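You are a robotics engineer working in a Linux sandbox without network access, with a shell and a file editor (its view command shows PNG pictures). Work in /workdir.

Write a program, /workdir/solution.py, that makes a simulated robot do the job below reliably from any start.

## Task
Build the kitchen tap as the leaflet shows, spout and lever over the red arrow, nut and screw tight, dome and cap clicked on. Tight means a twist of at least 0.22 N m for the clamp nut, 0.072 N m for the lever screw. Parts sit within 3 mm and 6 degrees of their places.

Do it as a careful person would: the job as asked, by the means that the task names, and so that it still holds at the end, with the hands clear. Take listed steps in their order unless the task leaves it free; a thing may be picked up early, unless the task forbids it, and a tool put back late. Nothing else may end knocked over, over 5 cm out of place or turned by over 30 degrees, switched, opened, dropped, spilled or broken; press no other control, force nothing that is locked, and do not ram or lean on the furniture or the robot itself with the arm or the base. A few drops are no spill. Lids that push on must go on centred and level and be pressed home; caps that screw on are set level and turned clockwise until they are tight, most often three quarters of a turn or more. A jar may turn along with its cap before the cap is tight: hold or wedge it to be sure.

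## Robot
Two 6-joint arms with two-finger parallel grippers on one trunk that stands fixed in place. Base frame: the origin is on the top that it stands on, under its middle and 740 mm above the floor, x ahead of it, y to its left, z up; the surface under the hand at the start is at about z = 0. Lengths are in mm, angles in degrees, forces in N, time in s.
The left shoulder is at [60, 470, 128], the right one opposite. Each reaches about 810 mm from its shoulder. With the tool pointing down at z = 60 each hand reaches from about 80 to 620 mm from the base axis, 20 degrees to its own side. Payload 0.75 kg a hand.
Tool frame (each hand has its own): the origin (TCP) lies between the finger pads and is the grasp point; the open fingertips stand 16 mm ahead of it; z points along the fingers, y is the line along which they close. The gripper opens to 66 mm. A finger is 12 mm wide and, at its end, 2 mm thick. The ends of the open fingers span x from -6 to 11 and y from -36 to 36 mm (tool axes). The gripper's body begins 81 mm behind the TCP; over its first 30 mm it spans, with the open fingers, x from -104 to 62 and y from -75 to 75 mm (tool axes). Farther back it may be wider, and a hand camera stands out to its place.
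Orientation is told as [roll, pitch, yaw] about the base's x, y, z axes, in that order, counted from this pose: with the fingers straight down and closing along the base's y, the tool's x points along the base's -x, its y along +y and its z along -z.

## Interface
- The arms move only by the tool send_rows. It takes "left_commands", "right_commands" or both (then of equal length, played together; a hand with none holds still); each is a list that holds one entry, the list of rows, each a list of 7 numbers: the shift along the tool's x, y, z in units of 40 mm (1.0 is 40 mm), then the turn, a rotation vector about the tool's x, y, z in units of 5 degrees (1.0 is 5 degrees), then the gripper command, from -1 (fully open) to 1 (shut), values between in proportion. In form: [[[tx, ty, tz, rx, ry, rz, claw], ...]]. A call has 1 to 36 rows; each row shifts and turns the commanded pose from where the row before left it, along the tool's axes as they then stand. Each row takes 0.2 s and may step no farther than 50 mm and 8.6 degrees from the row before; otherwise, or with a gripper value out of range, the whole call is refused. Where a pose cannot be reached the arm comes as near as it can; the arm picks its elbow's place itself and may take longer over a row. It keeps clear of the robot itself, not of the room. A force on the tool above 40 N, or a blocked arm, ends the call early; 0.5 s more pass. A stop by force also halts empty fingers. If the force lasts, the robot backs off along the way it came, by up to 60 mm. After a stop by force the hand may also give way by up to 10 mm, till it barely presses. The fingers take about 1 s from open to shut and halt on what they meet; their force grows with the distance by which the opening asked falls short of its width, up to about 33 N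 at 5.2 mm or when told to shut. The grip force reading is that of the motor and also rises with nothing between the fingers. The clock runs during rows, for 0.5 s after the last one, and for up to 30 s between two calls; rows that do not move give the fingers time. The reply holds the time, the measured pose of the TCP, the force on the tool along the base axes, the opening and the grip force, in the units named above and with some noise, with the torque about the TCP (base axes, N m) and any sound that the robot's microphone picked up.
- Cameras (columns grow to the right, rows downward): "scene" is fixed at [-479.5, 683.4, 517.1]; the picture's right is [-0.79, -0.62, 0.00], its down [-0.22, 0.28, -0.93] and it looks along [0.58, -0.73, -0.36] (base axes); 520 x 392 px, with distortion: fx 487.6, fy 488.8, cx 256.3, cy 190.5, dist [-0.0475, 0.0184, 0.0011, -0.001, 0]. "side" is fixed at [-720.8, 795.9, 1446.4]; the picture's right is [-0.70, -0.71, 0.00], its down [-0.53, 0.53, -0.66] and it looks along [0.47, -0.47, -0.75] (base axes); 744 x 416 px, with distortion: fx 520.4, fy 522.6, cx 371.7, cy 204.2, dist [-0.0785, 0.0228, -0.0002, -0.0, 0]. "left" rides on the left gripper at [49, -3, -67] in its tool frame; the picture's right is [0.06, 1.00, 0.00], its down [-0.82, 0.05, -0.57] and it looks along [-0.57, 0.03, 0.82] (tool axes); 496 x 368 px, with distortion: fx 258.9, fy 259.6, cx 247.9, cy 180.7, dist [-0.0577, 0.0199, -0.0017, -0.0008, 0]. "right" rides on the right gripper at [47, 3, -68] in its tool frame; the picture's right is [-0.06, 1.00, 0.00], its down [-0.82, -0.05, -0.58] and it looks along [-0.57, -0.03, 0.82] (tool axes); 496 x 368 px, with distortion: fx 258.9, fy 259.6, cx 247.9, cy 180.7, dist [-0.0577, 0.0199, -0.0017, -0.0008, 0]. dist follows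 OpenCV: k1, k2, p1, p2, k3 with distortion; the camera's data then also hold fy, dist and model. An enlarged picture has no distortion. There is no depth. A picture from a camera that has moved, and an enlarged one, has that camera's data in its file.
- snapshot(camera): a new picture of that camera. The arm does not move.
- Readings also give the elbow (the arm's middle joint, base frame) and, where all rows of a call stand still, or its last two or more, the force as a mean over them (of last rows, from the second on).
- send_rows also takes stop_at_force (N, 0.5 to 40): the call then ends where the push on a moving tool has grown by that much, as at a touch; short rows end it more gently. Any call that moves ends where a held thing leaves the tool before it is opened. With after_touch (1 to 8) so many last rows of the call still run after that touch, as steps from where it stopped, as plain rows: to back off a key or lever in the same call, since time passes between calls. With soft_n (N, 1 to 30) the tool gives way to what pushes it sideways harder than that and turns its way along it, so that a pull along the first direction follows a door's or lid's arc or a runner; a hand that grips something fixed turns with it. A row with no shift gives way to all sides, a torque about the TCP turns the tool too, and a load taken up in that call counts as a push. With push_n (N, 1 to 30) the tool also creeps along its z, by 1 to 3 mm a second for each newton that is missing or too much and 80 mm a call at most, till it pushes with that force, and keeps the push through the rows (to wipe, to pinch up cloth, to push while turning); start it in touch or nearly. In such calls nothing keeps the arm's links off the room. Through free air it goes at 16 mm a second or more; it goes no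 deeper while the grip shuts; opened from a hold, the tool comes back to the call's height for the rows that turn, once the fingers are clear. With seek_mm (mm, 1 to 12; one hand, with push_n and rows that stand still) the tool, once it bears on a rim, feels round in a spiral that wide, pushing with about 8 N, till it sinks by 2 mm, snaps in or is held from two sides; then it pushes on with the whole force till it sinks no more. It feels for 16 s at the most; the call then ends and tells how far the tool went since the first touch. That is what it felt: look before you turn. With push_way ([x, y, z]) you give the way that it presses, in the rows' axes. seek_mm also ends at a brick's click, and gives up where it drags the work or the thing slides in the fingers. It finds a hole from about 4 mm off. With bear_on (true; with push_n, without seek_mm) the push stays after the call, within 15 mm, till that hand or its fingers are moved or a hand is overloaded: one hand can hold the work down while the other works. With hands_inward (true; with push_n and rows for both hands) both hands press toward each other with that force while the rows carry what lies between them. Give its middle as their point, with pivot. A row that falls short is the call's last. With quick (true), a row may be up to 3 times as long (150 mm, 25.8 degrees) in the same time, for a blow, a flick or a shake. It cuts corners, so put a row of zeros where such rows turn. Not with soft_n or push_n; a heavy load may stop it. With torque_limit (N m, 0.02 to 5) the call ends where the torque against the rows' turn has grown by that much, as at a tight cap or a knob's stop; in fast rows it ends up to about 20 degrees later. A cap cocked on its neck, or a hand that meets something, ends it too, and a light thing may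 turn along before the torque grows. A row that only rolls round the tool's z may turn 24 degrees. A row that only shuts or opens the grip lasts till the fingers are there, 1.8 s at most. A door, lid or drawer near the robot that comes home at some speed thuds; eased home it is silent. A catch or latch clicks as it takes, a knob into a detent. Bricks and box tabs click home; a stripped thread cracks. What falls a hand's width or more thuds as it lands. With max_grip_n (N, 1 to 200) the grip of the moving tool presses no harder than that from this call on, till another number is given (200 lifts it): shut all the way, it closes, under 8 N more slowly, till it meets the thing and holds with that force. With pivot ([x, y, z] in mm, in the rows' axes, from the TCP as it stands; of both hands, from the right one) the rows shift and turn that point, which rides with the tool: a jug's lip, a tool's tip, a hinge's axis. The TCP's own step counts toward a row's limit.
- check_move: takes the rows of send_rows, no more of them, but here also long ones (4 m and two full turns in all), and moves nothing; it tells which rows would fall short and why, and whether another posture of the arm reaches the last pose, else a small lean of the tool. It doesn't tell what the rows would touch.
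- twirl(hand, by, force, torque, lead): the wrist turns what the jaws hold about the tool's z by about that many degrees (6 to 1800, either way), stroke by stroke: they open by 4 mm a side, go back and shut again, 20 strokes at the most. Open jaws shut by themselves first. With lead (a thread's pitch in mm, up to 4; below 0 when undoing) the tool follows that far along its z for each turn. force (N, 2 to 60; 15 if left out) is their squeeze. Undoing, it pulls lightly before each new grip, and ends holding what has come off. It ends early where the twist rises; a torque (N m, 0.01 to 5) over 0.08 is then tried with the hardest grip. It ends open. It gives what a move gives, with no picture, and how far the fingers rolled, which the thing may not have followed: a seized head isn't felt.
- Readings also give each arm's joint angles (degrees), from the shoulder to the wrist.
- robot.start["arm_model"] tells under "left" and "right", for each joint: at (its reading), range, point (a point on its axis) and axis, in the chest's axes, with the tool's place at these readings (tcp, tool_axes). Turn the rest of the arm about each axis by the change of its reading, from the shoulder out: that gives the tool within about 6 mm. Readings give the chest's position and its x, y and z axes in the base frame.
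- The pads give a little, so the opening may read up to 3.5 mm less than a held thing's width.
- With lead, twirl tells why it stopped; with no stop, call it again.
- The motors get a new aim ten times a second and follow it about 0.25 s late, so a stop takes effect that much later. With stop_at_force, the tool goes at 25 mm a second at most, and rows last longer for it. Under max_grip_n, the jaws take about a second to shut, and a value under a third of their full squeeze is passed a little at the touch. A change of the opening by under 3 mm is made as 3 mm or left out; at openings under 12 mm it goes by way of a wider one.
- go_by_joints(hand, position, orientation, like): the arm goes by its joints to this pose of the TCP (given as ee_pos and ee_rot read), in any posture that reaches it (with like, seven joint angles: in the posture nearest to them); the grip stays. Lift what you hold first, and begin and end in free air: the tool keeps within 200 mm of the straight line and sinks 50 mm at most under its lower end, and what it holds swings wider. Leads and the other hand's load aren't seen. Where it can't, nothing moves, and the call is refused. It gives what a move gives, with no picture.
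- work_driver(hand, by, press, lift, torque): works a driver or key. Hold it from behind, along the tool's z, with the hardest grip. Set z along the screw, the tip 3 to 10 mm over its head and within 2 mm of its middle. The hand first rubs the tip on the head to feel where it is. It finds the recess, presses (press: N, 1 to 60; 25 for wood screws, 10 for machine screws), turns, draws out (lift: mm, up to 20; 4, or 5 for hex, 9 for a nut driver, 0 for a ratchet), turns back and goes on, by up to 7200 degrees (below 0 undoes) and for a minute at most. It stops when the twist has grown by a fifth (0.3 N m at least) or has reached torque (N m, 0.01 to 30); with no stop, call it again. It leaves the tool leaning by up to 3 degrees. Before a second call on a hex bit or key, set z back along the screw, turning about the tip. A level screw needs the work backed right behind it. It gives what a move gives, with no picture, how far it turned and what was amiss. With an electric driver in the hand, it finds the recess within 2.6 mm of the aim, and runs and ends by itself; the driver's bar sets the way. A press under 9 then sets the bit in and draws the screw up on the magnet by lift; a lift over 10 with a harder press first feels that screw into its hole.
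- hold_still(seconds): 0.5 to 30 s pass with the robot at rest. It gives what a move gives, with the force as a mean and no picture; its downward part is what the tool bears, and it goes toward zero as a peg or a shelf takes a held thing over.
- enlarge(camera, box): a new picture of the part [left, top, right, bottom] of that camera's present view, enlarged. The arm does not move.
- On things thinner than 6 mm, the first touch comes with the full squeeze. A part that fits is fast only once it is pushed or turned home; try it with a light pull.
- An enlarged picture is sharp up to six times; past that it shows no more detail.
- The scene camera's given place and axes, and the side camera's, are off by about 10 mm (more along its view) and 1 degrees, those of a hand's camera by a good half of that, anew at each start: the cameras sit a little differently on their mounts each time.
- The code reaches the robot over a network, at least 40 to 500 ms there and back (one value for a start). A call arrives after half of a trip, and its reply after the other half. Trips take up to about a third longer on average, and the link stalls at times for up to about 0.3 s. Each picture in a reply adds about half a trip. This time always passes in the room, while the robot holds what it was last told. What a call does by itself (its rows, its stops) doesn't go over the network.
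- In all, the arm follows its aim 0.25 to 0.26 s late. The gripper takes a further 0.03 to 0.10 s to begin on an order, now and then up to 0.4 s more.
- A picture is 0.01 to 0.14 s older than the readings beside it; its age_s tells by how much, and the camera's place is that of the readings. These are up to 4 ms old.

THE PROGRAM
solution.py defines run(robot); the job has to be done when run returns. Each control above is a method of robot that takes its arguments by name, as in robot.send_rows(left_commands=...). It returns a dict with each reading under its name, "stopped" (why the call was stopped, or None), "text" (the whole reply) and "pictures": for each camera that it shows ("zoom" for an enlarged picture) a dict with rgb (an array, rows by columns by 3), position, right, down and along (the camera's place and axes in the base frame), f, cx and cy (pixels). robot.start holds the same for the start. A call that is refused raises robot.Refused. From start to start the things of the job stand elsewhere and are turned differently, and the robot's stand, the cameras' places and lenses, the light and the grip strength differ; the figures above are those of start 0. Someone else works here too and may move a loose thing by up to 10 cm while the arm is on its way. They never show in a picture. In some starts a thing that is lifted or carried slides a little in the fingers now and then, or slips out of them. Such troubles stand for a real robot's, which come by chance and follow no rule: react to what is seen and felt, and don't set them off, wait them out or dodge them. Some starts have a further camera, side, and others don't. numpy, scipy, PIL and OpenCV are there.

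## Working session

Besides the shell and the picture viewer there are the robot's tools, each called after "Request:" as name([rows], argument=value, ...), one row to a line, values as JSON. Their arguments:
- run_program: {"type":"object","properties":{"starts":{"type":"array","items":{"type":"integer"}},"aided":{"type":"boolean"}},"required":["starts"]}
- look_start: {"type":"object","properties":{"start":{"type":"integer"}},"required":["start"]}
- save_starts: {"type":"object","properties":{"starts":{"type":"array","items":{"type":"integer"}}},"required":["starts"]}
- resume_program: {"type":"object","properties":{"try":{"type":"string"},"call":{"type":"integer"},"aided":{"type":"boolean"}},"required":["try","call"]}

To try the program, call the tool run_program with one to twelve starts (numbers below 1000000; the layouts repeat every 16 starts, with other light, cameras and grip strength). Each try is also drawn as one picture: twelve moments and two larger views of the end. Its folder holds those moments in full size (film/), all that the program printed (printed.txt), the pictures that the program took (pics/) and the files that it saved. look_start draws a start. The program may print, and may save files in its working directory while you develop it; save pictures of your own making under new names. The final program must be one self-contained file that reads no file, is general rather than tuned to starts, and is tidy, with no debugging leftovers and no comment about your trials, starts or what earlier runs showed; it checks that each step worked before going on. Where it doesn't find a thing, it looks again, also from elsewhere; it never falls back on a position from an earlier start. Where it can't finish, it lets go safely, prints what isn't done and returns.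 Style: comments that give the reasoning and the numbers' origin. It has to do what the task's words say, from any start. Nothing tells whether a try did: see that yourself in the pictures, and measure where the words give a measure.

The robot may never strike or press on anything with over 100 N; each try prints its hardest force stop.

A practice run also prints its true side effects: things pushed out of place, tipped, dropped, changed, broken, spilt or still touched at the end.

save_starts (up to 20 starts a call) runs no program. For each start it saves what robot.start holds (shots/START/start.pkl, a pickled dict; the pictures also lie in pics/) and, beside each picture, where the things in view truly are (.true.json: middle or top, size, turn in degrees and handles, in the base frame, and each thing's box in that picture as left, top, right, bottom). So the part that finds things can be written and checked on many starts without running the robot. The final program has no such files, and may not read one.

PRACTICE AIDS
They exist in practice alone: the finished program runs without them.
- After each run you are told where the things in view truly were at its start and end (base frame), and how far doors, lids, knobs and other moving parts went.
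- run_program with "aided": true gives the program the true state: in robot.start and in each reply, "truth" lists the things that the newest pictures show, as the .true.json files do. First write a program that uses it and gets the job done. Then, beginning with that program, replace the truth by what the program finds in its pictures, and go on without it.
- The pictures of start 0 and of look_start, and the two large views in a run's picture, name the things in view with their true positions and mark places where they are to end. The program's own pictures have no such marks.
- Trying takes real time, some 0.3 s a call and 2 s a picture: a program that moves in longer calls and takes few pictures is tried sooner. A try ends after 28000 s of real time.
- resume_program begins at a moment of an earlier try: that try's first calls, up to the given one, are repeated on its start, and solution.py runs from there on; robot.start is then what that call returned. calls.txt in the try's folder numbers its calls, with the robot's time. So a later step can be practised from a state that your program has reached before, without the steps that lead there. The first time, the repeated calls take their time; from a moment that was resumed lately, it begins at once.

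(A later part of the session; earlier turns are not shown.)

View /workdir/v/a.png

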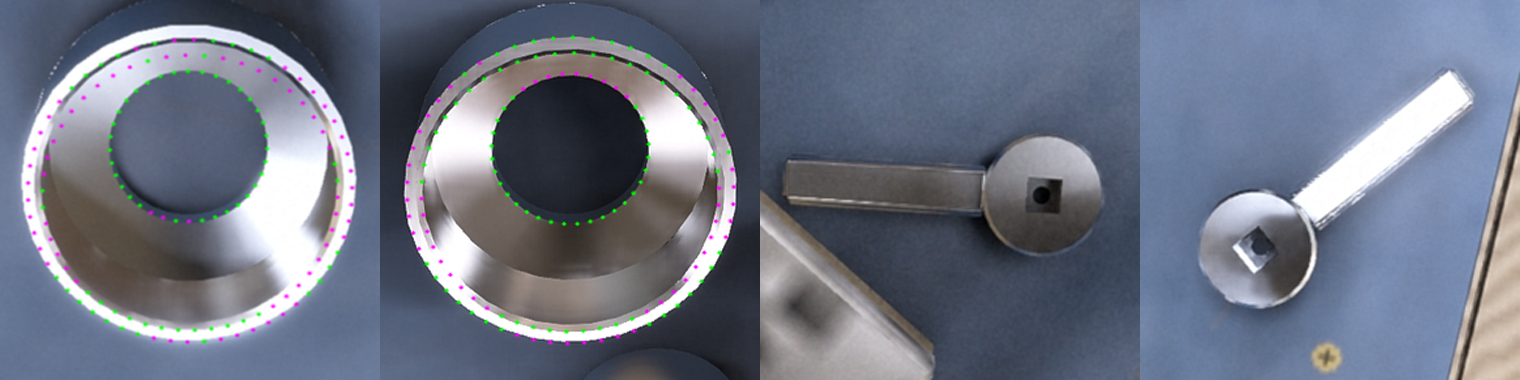

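```bash
cd /workdir && wc -l src/*.py && ls dev runs
```

```text
    13 src/00_head.py
    89 src/10_geometry.py
    60 src/20_chain.py
   263 src/30_arm.py
   220 src/40_vision.py
    65 src/45_shapes.py
   205 src/46_parts.py
   118 src/50_calib.py
   100 src/60_room.py
   145 src/70_cell.py
   149 src/72_bench.py
   241 src/75_survey.py
   194 src/80_handling.py
   358 src/90_job.py
  2220 total
dev:
aid.py
aims.py
aq.py
base0.py
cr.py
dbg.py
dims.py
ds.py
e1.py
e2.py
e3.py
e4.py
e5.py
ed.py
feas.py
jq.py
jt.py
lib.py
mkres.py
o.sh
off.py
ol.py
plot.py
pv.py
res.py
s.sh
sh.py
slips.py
smoke.py
st1.py
st2.py
st3.py
sv.py
t.sh
t1.py
t10.py
t11.py
t12.py
t13.py
t14.py
t15.py
t16.py
t17.py
t2.py
t3.py
t4.py
t5.py
t6.py
t7.py
t8.py
t9.py
tr.py
tw.py
tw2.py
tw3.py
x1.py
x2.py
x3.py
x4.py
x5.py
x6.py
x7.py

runs:
002_start15
003_start15
004_start15
005_start15
006_start14
006_start15
006_start2
006_start9
007_start15
007_start20
007_start37
008_start15
009_start15
010_start16
010_start17
010_start18
010_start19
010_start20
010_start21
010_start22
010_start24
011_start16
011_start28
012_start28
013_start16
013_start28
014_start16
014_start19
014_start28
015_start16
015_start19
015_start28
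016_start16
016_start19
016_start22
016_start28
017_start16
017_start19
017_start22
017_start28
018_start16
018_start19
018_start22
018_start28
019_start16
019_start19
019_start22
019_start28
020_start28
021_start28
022_start16
022_start19
022_start23
022_start28
023_start19
023_start23
023_start33
023_start34
023_start36
023_start41
023_start42
023_start43
023_start45
023_start46
024_start48
024_start49
024_start50
024_start51
024_start53
024_start54
024_start56
024_start59
024_start60
024_start63
025_start52
025_start55
025_start57
025_start58
025_start61
025_start62
025_start69
025_start70
025_start76
025_start85
026_start0
026_start10
026_start12
026_start13
026_start2
026_start4
026_start7
026_start9
```

```bash
cd /workdir && cat src/80_handling.py
```

```text
# ---------------------------------------------------------------- taking parts and putting them down

HOVER = 45  # from this far above its grip, the hand's camera sees a part whole, above the fingers
OFF_AXIS = 1.0  # what gets turned is held this near the wrist's axis, just inside the fingertips' edge
HELD = np.array([4, 4, 4, 2, 2, 2])  # how far a part may settle in the fingers: degrees, then mm


def grip_on(part, yaw, pitch):
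    """The tool's pose in the part's frame."""
    aside = OFF_AXIS if part in (NUT, SCREW) else TIP[0]
    return shift(Z * part.waist) @ attitude(yaw, pitch) @ shift((-aside, 0, part.bite - TIP[2]))


def pitches_for(part, T, to_fit):
    """How the fingers may slant against the axis of a part that lies at T."""
    if lean(T) > 45:  # to stand it upright, the hand leans one way at the bench and the other way at the tap
        return (-42, -47) if to_fit else np.array([0, 12, -12, 24, -24, 36, -36]) - lean(T)
    return (0, 12, -12, 24, -24) if not to_fit else (0, 10, -10) if part is SPOUT else (0,)


class Handling(Survey):
    """Chooses grips, and takes parts and puts them down."""

    def __init__(self, robot):
        super().__init__(robot)
        self.failures, self.dice = 0, np.random.default_rng(0)

    def ranked(self, options):
        """Options by their cost, which counts for less after each failure, so that others get their turn."""
        costs = [cost + self.dice.uniform(0, 4 * max(0, self.failures - 1)) for cost, _ in options]
        return [options[k][1] for k in np.argsort(costs, kind="stable")]

    def opening_for(self, part):
        return min(FULL_OPENING, part.span + 16)

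    def grips(self, arm, part, T, room, to_fit):
        """The ways in which an arm can take a part lying at T, the roomiest first."""
        turns = list(itertools.product(part.yaws, pitches_for(part, T, to_fit)))
        if part is SCREW and not to_fit:
            turns += [(yaw + 180, -pitch) for yaw, pitch in turns]
        options = []
        for yaw, pitch in turns:
            grip = grip_on(part, yaw, pitch)
            path = [arm.solve(shift(Z * rise) @ T @ grip, spare=5) for rise in (0, 20, HOVER)]
            if all(q is not None and abs(q[3]) < 80 for q in path):
                gap = min(room.gap(arm, q, self.opening_for(part), bench=False) for q in path)
                if gap > 1:
                    slant = 4 * abs(pitch) if to_fit else lean(T @ grip @ DOWN)
                    awkward = slant / 4 + 30 * abs((T @ grip)[2, 1]) + max(0, 40 - path[-1][2]) / 4
                    options.append((awkward + effort(arm.q, path[-1]) / 2 - min(gap, 14), grip))
        return self.ranked(options)

    def ways_to(self, arm, part, held, T, rise, period, room):
        """Poses like T, but for turns that don't matter, to which the arm can lower a part that it holds so."""
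        options = []
        for yaw in range(0, 360, period or 15):
            goal = shift(T[:3, 3]) @ turn(Z * yaw) @ pose(T[:3, :3])
            path = [arm.solve(shift(Z * height) @ goal @ inv(held), spare=6) for height in (0, rise)]
            if all(q is not None and abs(q[3]) < 80 for q in path):
                load = load_of(part, held) if T[2, 3] < SLAB_TOP else None
                gap = min(room.gap(arm, q, self.opening_for(part), load, bench=False) for q in path)
                if gap > 6:
                    awkward = abs(path[0][5]) / 30 + abs(path[0][3]) / 15 + max(0, 45 - path[-1][2]) / 4
                    options.append((awkward - min(gap, 20), goal))
        return self.ranked(options)

    def level_with_top(self, part):
        """The part's height when its underside is level with the top of the tap as built before it."""
        tops = [other.seat + other.corners[:, 2].max() for other in before(part) if other is not SPOUT]
        return max(tops + [BODY_TOP]) - part.corners[:, 2].min()

    def ways_home(self, part, held):
        rise = self.level_with_top(part) + 10 - part.seat
        return self.ways_to(self.fitter, part, held, self.home(part), rise, part.period, self.room(part, at_tap=True))

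    def fitting_grip(self, part, T, room):
        """A grip by which the part can go straight from T onto the tap, or None."""
        grips = self.grips(self.fitter, part, T, room, True)[:8]
        return next((grip for grip in grips if self.ways_home(part, inv(grip))), None)

    def free_spots(self, arm, room, later):
        """Bare places on the bench that this arm shares with the fitting one, the roomiest first."""
        spots = grid(np.arange(90, 560, 10), np.arange(-400, 400, 10), 0)
        far = np.max([np.linalg.norm((spots - a.chain.shoulder)[:, :2], axis=1) for a in (arm, self.fitter)], 0)
        spots, far = spots[(far > 200) & (far < 570)], far[(far > 200) & (far < 570)]
        worth = sum(r.distance(spots + Z * 10, 60) + r.distance(spots + Z * 130, 110) / 2 for r in (room, later))
        worth -= far.clip(480) / 3 + np.linalg.norm(spots - self.stand[:3, 3], axis=1) / 20
        while len(spots):
            best = spots[worth.argmax()]
            yield best
            apart = np.linalg.norm(spots - best, axis=1) > 35
            spots, worth = spots[apart], worth[apart]

    def staging_place(self, arm, part, held):
        """Where an arm that holds the part so can leave it for the fitting arm, or None."""
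        room, later = self.room(part), self.room(part, before(part))
        for spot in itertools.islice(self.free_spots(arm, room, later), 12):
            goals = self.ways_to(arm, part, held, shift(spot) @ part.rests[0], HOVER, 0, room)
            for goal in goals[:1 if len(part.yaws) > 6 else None]:
                if self.fitting_grip(part, goal, later) is not None:
                    return goal
        return None

    def put_aside(self, arm):
        """Put what an arm holds back on the bench; if it cannot lie as it should, then just as it hangs."""
        part, room = arm.part, self.room()
        if (goal := self.staging_place(arm, part, arm.held)) is not None:
            return self.set_down(arm, goal)
        hanging = pose((DOWN @ arm.held)[:3, :3])
        hanging[2, 3] = -apply(hanging, part.corners)[:, 2].min()
        for rest, spot in itertools.product((part.rests[0], hanging), self.free_spots(arm, room, room)):
            for goal in self.ways_to(arm, part, arm.held, shift(spot) @ rest, HOVER, 0, room):
                return self.set_down(arm, goal)
        raise Trouble(f"there is no place to put the {part.name} down")

    def plan_to_bring(self, part):
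        T, room = self.places[part], self.room(part)
        for arm in self.nearest(T[:3, 3]):
            for grip in self.grips(arm, part, T, room, False)[:5]:
                if (goal := self.staging_place(arm, part, inv(grip))) is not None:
                    return arm, grip, goal
        raise Trouble(f"the {part.name} lies where neither hand can take it")

    def bring(self, part):
        """Move a part to where the fitting arm can take it in the way that it has to go on."""
        arm, grip, goal = self.plan_to_bring(part)
        self.take(arm, part, grip)
        self.set_down(arm, goal)

    def close_on(self, arm, part, grip):
        """Come down round a part from above it and shut the fingers."""
        T = self.places[part]
        arm.settle(shift(Z * min(part.corners[:, 2].max(), 48)) @ shift(Z * (8 - part.waist)) @ T @ grip, across=1.0)
        left = arm.sink(shift(Z * 0.5) @ T @ grip, TIP, 5, TOUCH)
        if left > part.bite:
            raise Trouble(f"the fingers do not get down round the {part.name}")
        arm.grip(0, max_grip_n=200)
        held = inv(arm.tool) @ self.places.pop(part)
        arm.part, arm.held, arm.slipped = part, shift(-Y * apply(held, Z * part.waist)[1]) @ held, False

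    def take(self, arm, part, grip):
        arm.opening = self.opening_for(part)
        self.travel(arm, arm.solve(shift(Z * HOVER) @ self.places[part] @ grip))
        self.relook(arm, part)
        self.close_on(arm, part, grip)
        arm.lift(35)
        self.check_hold(arm)

    def check_hold(self, arm):
        """Measure how the part sits in the fingers; it may have slid or swung. Tells whether that showed."""
        part, T = arm.part, arm.tool @ arm.held
        if not arm.holding:
            raise Trouble(f"the {part.name} is not in the fingers")
        view = arm.look(apply(T, part.corners), 8)
        fit = fit_part(view, part, [T], 6, HELD / (2.5 if part is SCREW else 1))
        if fit.share < 0.7 and part is not SCREW:  # a screw looks the same when it swings towards the camera
            pivot = arm.tool @ shift(apply(arm.held, Z * part.waist))
            guesses = [pivot @ turn(Y * angle) @ inv(pivot) @ T for angle in range(-40, 41, 8)]
            moved = fit_part(view, part, guesses, 12, HELD)
            fit = moved if moved.share > 0.6 and worth(moved) > 1.4 * worth(fit) else fit
        sure = fit.share > 0.5 and fit.count > 25
        if sure:
            was, now = (apply(P, Z * part.waist) - view.camera[:3, 3] for P in (T, fit.pose))
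            back = (unit(now) * np.linalg.norm(was) - now) * (part is SCREW)  # too small to show its distance
            arm.held = inv(arm.tool) @ shift(back) @ same_way(part, fit.pose, T)
        return sure

    def let_go(self, arm, rise=45):
        part = arm.part
        self.places[part], arm.part = arm.tool @ arm.held, None
        arm.relax()
        arm.grip(self.opening_for(part))
        arm.lift(rise)

    def set_down(self, arm, goal):
        part = arm.part
        self.hover(arm, goal @ inv(arm.held), 35)
        self.check_hold(arm)
        arm.settle(shift(Z * 5) @ goal @ inv(arm.held), arm.held[:3, 3], across=3)
        if arm.sink(shift(-Z) @ goal @ inv(arm.held), arm.held[:3, 3], 2, TOUCH - 1) > 8:
            self.clutter = np.vstack([self.clutter, goal[:3, 3]])  # something has been put there
            raise Trouble(f"the {part.name} does not get down to the bench")
        self.let_go(arm)
        self.places[part] = shift((self.places[part] - goal)[:3, 3] * [1, 1, 0]) @ goal

    def hover(self, arm, T, rise):
        """Go to above a pose, with the shoulder so far back that it need only come forward from there."""
        high, low = arm.solve(shift(Z * rise) @ T, 0), arm.solve(T, 0)
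        if high is None or low is None:
            raise Trouble(f"the {arm.side} arm cannot get there")
        high[1] = min(high[1], low[1])
        self.travel(arm, high)
```

```bash
cd /workdir && cat src/90_job.py
```

```text
# ---------------------------------------------------------------- building the tap

# Tightening: the torque that the task asks, the grip for running the thread down, which slips before
# it can strip it, the thread's pitch, and the fingertips' height over the part's origin.
Thread = collections.namedtuple("Thread", "torque squeeze pitch tips")
THREADS = {NUT: Thread(0.22, 12, 1.5, 5), SCREW: Thread(0.072, 25, 0.8, 0.8)}
WRIST_FRICTION = 0.025  # what the wrist reads while it turns freely
PUSH_HOME = 31  # push fits take up to 25 N, and friction adds to the reading
# Where the fingertips press a part down: how far apart they are, and the height of its top face there.
SHOULDERS = {BASE_RING: (48, 10), SPOUT: (46, 48), SLIP_RING: (46, 5), CARTRIDGE: (17, 48), DOME: (36, 24),
             LEVER: (16, 18), CAP: (0, 10.5)}
# Where the fingertips go to swing a part: just under the middle of the spout's tube, and of the lever's bar.
HANDLES = {SPOUT: (120, 0, 52), LEVER: (62, 0, 7)}


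class Job(Handling):
    """Puts the parts on in order, and checks each before the next."""

    def __init__(self, robot):
        super().__init__(robot)
        self.done, self.twists, self.faults = [], {}, []
        self.trouble = None  # the failure that has yet to be recovered from

    def need(self, part):
        if not self.locate(part):
            raise Trouble(f"the {part.name} is nowhere to be seen")

    def clear_away(self, part):
        self.need(part)
        self.bring(part)

    def in_the_way(self, part):
        """Whether the tap, once built as far as this part, would keep both hands from it."""
        later = self.room(part, before(part))
        return part in self.places and not any(self.grips(arm, part, self.places[part], later, False) for arm in self.arms)

    def fetch(self, part):
        self.need(part)
        for _ in range(3):
            grip = self.fitting_grip(part, self.places[part], self.room(part))
            if grip is not None:
                return self.take(self.fitter, part, grip)
            self.bring(part)
        raise Trouble(f"the {part.name} cannot be taken in the way that it has to go on")

    def put_on(self, part):
        arm, top, foot = self.fitter, self.level_with_top(part), Z * part.corners[:, 2].min()

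        def lower(height, step, force):
            arm.sink(at(height), apply(arm.held, foot), step, force)
            return (arm.tool @ arm.held)[2, 3] - height

        def at(height):
            return shift(aside + Z * (height - part.seat)) @ goals[0] @ inv(arm.held)

        for miss in (0, 0, 0.8, -0.8, 0, 1.5, -1.5):  # a single camera is least sure of distance
            aside, goals = np.zeros(3), self.ways_home(part, arm.held)
            if not goals:
                raise Trouble(f"the {part.name} cannot go on as it is held")
            self.hover(arm, at(top - 10), 24)
            sure = self.check_hold(arm)
            arm.settle(at(top + 9), apply(arm.held, foot), across=1.0, tries=5)
            if not (self.check_hold(arm) or sure):
                raise Trouble(f"the {part.name} sits askew in the fingers")
            sight = unit(apply(arm.tool @ arm.held, foot) - (arm.tool @ arm.mount)[:3, 3])
            aside = miss * unit(sight * [1, 1, 0]) + self.hole_offset(part)
            arm.heard = ""
            if top > part.entry + 10:
                lower(part.entry + 7, 4, TOUCH)
            if lower(part.entry - 5, 0.9 if part is SCREW else 1.5, TOUCH) < 3 or part is CAP:
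                break
            height = (arm.tool @ arm.held)[2, 3]
            if part is SCREW and height > part.entry + 1:
                # Its tip is on the lever now, which tells where on the line of sight it is.
                farther = np.clip((top - 0.8 - height) / min(sight[2], -0.3), -2, 2)
                arm.held = inv(arm.tool) @ shift(sight * farther) @ arm.tool @ arm.held
            arm.relax()
            arm.lift(top + 10 - height)
        else:
            raise Trouble(f"the {part.name} does not find its way on")
        force = PUSH_HOME if part is CARTRIDGE else TOUCH + 2
        lower(part.seat + 5, 2 if part is SCREW else 5, force)
        lower(part.seat - 2, 2, force)
        if part in (DOME, CAP):
            arm.press(apply(arm.held, foot), PUSH_HOME)
        self.let_go(arm, 20 if part in THREADS else 45)

    def hole_offset(self, part):
        """The lever has play on its stem, so its hole is looked for, in one picture with the screw."""
        if part is not SCREW:
            return np.zeros(3)
        view = self.fitter.look(self.home(SCREW)[:3, 3], 22)
        fit = fit_part(view, LEVER, [self.places[LEVER]], 3, [2, 2, 1, 1.5, 1.5, 1])
        offset = (apply(fit.pose, Z * (SCREW.seat - LEVER.seat)) - self.stand[:3, 3]) * [1, 1, 0]
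        return offset.clip(-2, 2) * (fit.share > 0.6)

    def straddle(self, part, T):
        """Bring the open fingers down round a part on the tap, unless they are there already.

        They must stay off the part's seat: drawn down on it by the thread, they rub and feign a twist.
        """
        arm, middle = self.fitter, TIP * Z

        def near(across, upright):
            move, twist = arm.miss(T, middle)
            return math.hypot(*move[:2]) < across and abs(move[2]) < upright and np.linalg.norm(twist) < 3

        arm.opening = self.opening_for(part)
        for attempt in range(4):
            if attempt or not near(4, 8):
                if apply(arm.tool, middle)[2] < T[2, 3]:
                    arm.lift(12)
                self.hover(arm, T, max(16, LEVER.entry + 24 - T[2, 3]))
                arm.settle(shift(Z * 16) @ T, middle, across=1.0, tries=6)
                arm.sink(shift(Z * 6) @ T, middle, 3, TOUCH)
            arm.poise(T, middle)
            if near(1.8, 2.5):
                return
        raise Trouble(f"the fingers do not get round the {part.name}")

    def tighten(self, part):
        """Turn the nut or the screw in strokes of the wrist. Returns the twist that it bore in the end."""
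        arm, thread = self.fitter, THREADS[part]
        flats, proud = heading(self.places[part]), self.places[part][2, 3] - part.seat
        starts = [shift(apply(self.home(part), Z * thread.tips)) @ attitude(flats + yaw) @ shift((-OFF_AXIS, 0, -TIP[2]))
                  for yaw in range(0, 360, part.period or 5)]
        start = max((T for T in starts if arm.solve(T, 6) is not None), key=lambda T: arm.solve(T)[5], default=None)
        if start is None:
            raise Trouble(f"the {part.name} is out of reach")
        stiff, pulls, missed = False, [], 0
        for _ in range(40):  # the screw needs eight strokes of 300 degrees, and then a few pulls
            self.straddle(part, shift(Z * (max(0, proud - 1.5) - 0.7 * stiff)) @ start)  # a full stroke sinks 0.7 mm
            wound = arm.aim[5]
            arm.grip(0, max_grip_n=200 if stiff else thread.squeeze)
            too_high = apply(arm.tool, TIP * Z)[2] > part.seat + max(0, proud) + thread.tips + 1.5
            missed = missed + 1 if too_high or abs(arm.width - part.span) > 3.5 else 0
            if missed > 4:
                raise Trouble(f"the {part.name} is not between the fingers")
            if stiff and not missed:
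                twist = self.pull_tight(thread.torque)
                stiff = twist > 0.75 * thread.torque
                pulls += [twist] * bool(stiff)
            elif not missed:
                stopped = arm.roll(wound + 140, 15, torque_limit=0.8 * thread.torque)
                proud -= thread.pitch * (wound - arm.q[5]) / 360
                stiff = stopped or arm.twist > thread.torque or proud < -1.5
                pulls = pulls if wound - arm.q[5] < 120 else []  # if it ran on that far, it had only seemed tight
            lost = arm.width < part.span - 3.5
            arm.grip(self.opening_for(part), max_grip_n=200)
            if lost:  # fingers that snap off the head can turn it back a little
                pulls = pulls[:2]
                arm.lift(15)
            # The less the twist is over what is asked, the more pulls it takes to be sure of it.
            elif len(pulls) > 1 and max(pulls[1:]) > (1.65 - 0.1 * len(pulls)) * thread.torque:
                arm.lift(45)
                return max(pulls[1:])
            arm.roll(arm.aim[5] - wound)
        raise Trouble(f"the {part.name} turns but does not get tight")

    def pull_tight(self, torque):
        """Turn on in small steps. Returns the twist reached, or 0 if the thread still runs freely.

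        On the screw the fingers slip, and bite best as the head's corners pass, so this goes on for 60 degrees.
        """
        arm, felt, best = self.fitter, [], 0
        began = arm.tool[:3, 3]
        while len(felt) < 40 and best <= 1.45 * torque and np.linalg.norm(arm.tool[:3, 3] - began) < 3:
            arm.roll(1.5)
            felt.append(arm.twist - WRIST_FRICTION)
            best = max(best, np.mean(felt[-5:]) - 0.04 / math.sqrt(len(felt[-5:])))  # less twice the noise
            if len(felt) > 15 and best < 0.4 * torque:
                return 0
        return best

    def feel_screw(self):
        """The screw's pose on the tap, by a touch on its head; in pictures its mirror image misleads."""
        arm, head = self.fitter, SCREW.corners[:, 2].max()
        grip = shift(Z * head) @ DOWN @ shift(-TIP)
        arm.opening = 0
        for goal in self.ways_home(SCREW, inv(grip))[:1]:
            self.hover(arm, goal @ grip, 24)
            arm.settle(shift(Z * 12) @ goal @ grip, across=1.0, tries=6)
            proud = arm.sink(shift(-4 * Z) @ goal @ grip, TIP, 1.0, TOUCH + 1) - 3.2  # the pads give 0.8 mm
            arm.relax()
            arm.lift(30)
            if proud > -2:
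                self.places[SCREW] = shift(Z * proud) @ self.home(SCREW)
                return shift(Z * proud)
        self.lose(SCREW, "is not in the lever")

    def tamp(self, part):
        """Press a part home with the fingertips on its top."""
        arm, (arm.opening, height) = self.fitter, SHOULDERS[part]
        for yaw in part.yaws:
            grip = shift(Z * height) @ attitude(yaw) @ shift(-TIP)
            for goal in self.ways_home(part, inv(grip))[:1]:
                above = max(self.level_with_top(part) - height, self.places[part][2, 3]) - part.seat
                above += 28 if part is CARTRIDGE else 10  # clear of its stem
                self.hover(arm, goal @ grip, above + 10)
                arm.settle(shift(Z * above) @ goal @ grip, across=0.8, tries=6)
                arm.sink(shift(-2 * Z) @ goal @ grip, TIP, 2.5, 2 * TOUCH)
                arm.press(TIP, PUSH_HOME + 3)
                arm.relax()
                return arm.lift(above + 30)
        raise Trouble(f"the {part.name} is out of reach")

    def align(self, part, angle):
        """Turn a part on the tap clockwise by a few degrees."""
        arm, T = self.fitter, self.places[part]
        grips = self.grips(arm, part, T, self.room(part, at_tap=True), True)
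        if not grips:
            raise Trouble(f"the {part.name} is out of reach")
        arm.opening = self.opening_for(part)
        self.hover(arm, T @ grips[0], HOVER)
        self.close_on(arm, part, grips[0])
        goal = arm.q[5] - angle
        for _ in range(4):
            arm.roll(np.clip(arm.q[5] - goal, -4, 4))
            if abs(arm.q[5] - goal) < 0.4 or abs(arm.twist) > 0.3:
                break
        self.let_go(arm)

    def measure(self, part):
        """Look at the tap from the side, where heights show, for the part's pose on it."""
        if part is SCREW:
            return self.feel_screw()
        arm, home = self.fitter, self.home(part)
        arm.opening = FULL_OPENING
        for q in itertools.islice(self.clear_viewpoints(arm, home[:3, 3], (200,), (-25,)), 0, 9, 4):
            self.travel(arm, q)
            fit = fit_on_tap(arm.look(apply(home, part.corners), 12), part, home)
            if fit.share > 0.4 and fit.pose[2, 3] > part.seat - 3:  # any lower, it is the part beneath
                self.places[part] = same_way(part, fit.pose, home)
                return inv(home) @ self.places[part]
        self.lose(part, "is not on the tap")

    def bearing(self, part):
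        """How far the spout or the lever points off the arrow. From the side, a finger would hide the spout."""
        if part is LEVER:
            return heading(self.measure(LEVER))
        home = self.home(SPOUT)
        for slant in (0, -12, 12):
            if arm := self.face(apply(home, HANDLES[SPOUT]), (240, 290), [PLUMB + slant]):
                T = aimed(arm.look(apply(home, HANDLES[SPOUT]), 95), home, 45)
                if T is not None:
                    self.places[SPOUT] = T
                    return heading(inv(home) @ T)
        raise Trouble("the spout does not show over the arrow")

    def point(self, part):
        """Swing the spout or the lever over the arrow, by shutting the fingers gently round it there."""
        arm = self.fitter
        for attempt in range(8):
            off = self.bearing(part)
            if abs(off) < min(3 + attempt / 2, 5):  # the task allows 6 degrees
                return
            T = self.home(part) @ turn(Z * (off - np.clip(off, -8, 8)))  # the open fingers span 10 each way
            room, grip = self.room(part), shift(HANDLES[part]) @ DOWN @ shift(-TIP)
            ways = [(room.gap(arm, q, FULL_OPENING), yaw) for yaw in (0, 180)
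                    if (q := arm.solve(T @ grip @ turn(Z * yaw), 6)) is not None]
            if not ways or max(ways)[0] < 2:
                break
            arm.opening, T = FULL_OPENING, T @ grip @ turn(Z * max(ways)[1])
            self.hover(arm, T, HOVER)
            arm.settle(shift(Z * 26) @ T, across=1.0, tries=6)
            if arm.sink(T, TIP, 4, TOUCH) < 3:
                arm.grip(0, rest=10, max_grip_n=10)
            arm.relax()
            arm.grip(FULL_OPENING, max_grip_n=200)
            arm.lift(HOVER)
        raise Trouble(f"the {part.name} does not stay over the arrow")

    def install(self, part):
        """Put a part on, unless it is there, and work on it till it is seen to be home."""
        arm = self.fitter
        if not self.on_tap(part):
            self.fetch(part)
            self.put_on(part)
        elif part in THREADS:
            self.measure(part)
        if part in THREADS:
            self.twists[part] = self.tighten(part)
        for attempt in range(5):
            off = self.measure(part)
            if off[2, 3] < 1.5 and (arm.clicked or part not in (DOME, CAP) or attempt > 1):  # the task allows 3 mm
                return
            if part in THREADS:
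                break
            if part in (CARTRIDGE, LEVER) and abs(heading(off)) > 3 and attempt % 2 == 0:  # its key or square binds
                self.align(part, heading(off))
            else:
                self.tamp(part)
        raise Trouble(f"the {part.name} does not go home")

    def recover(self):
        """After trouble: empty hands go up and open; what is still held goes back on the bench."""
        for arm in self.arms:
            if arm.part and not arm.holding:
                self.last_seen[arm.part], arm.part = arm.tool[:3, 3], None
            if arm is self.busy and arm.tool[2, 3] < 220:
                arm.relax()
                if not arm.part:
                    arm.grip(arm.width + 10, max_grip_n=200)
                arm.lift(50)
            if arm.part:
                self.put_aside(arm)

    def persist(self, step, *arguments, tries=10):
        """Take a step till it works out, setting the hands right after each failure."""
        for self.failures in range(tries):
            try:
                if self.trouble:
                    self.recover()
                    self.trouble = None
                return step(*arguments)
            except Trouble as trouble:
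                self.trouble = trouble
        raise self.trouble

    def try_to(self, step, *arguments, tries):
        """Like persist, but a failure is only noted for the report."""
        try:
            self.persist(step, *arguments, tries=tries)
        except (Trouble, self.robot.Refused) as trouble:
            self.faults.append(str(trouble))

    def build(self):
        self.persist(self.get_bearings, tries=2)
        self.persist(self.survey, tries=3)
        self.persist(self.calibrate, self.other(self.fitter), (190, 230), (0, 15, 30), 3)
        self.persist(self.calibrate, self.fitter, (170, 200), (-30, -12, 6, 24), 6)
        for part in filter(self.in_the_way, PARTS):
            with contextlib.suppress(Trouble):  # it gets another chance when its turn comes
                self.persist(self.clear_away, part, tries=6)
        for part in PARTS:
            self.persist(self.install, part)
            self.done.append(part)
            if part is SPOUT:
                with contextlib.suppress(Trouble):  # it swivels, and is checked again at the end
                    self.persist(self.point, SPOUT, tries=2)
        for part in HANDLES:  # tightening may have dragged them round
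            self.try_to(self.point, part, tries=2)

    def stand_back(self):
        for arm in self.arms:
            self.park(arm)


def run(robot):
    job = Job(robot)
    job.try_to(job.build, tries=1)
    job.try_to(job.stand_back, tries=4)
    faults = job.faults + [f"the {part.name} is not fitted" for part in PARTS if part not in job.done]
    faults += [f"the {part.name} bore only {twist:.3f} N m before the fingers slipped"
               for part, twist in job.twists.items() if twist < THREADS[part].torque]
    print("Not done: " + "; ".join(faults) if faults else "The tap is built.")
```

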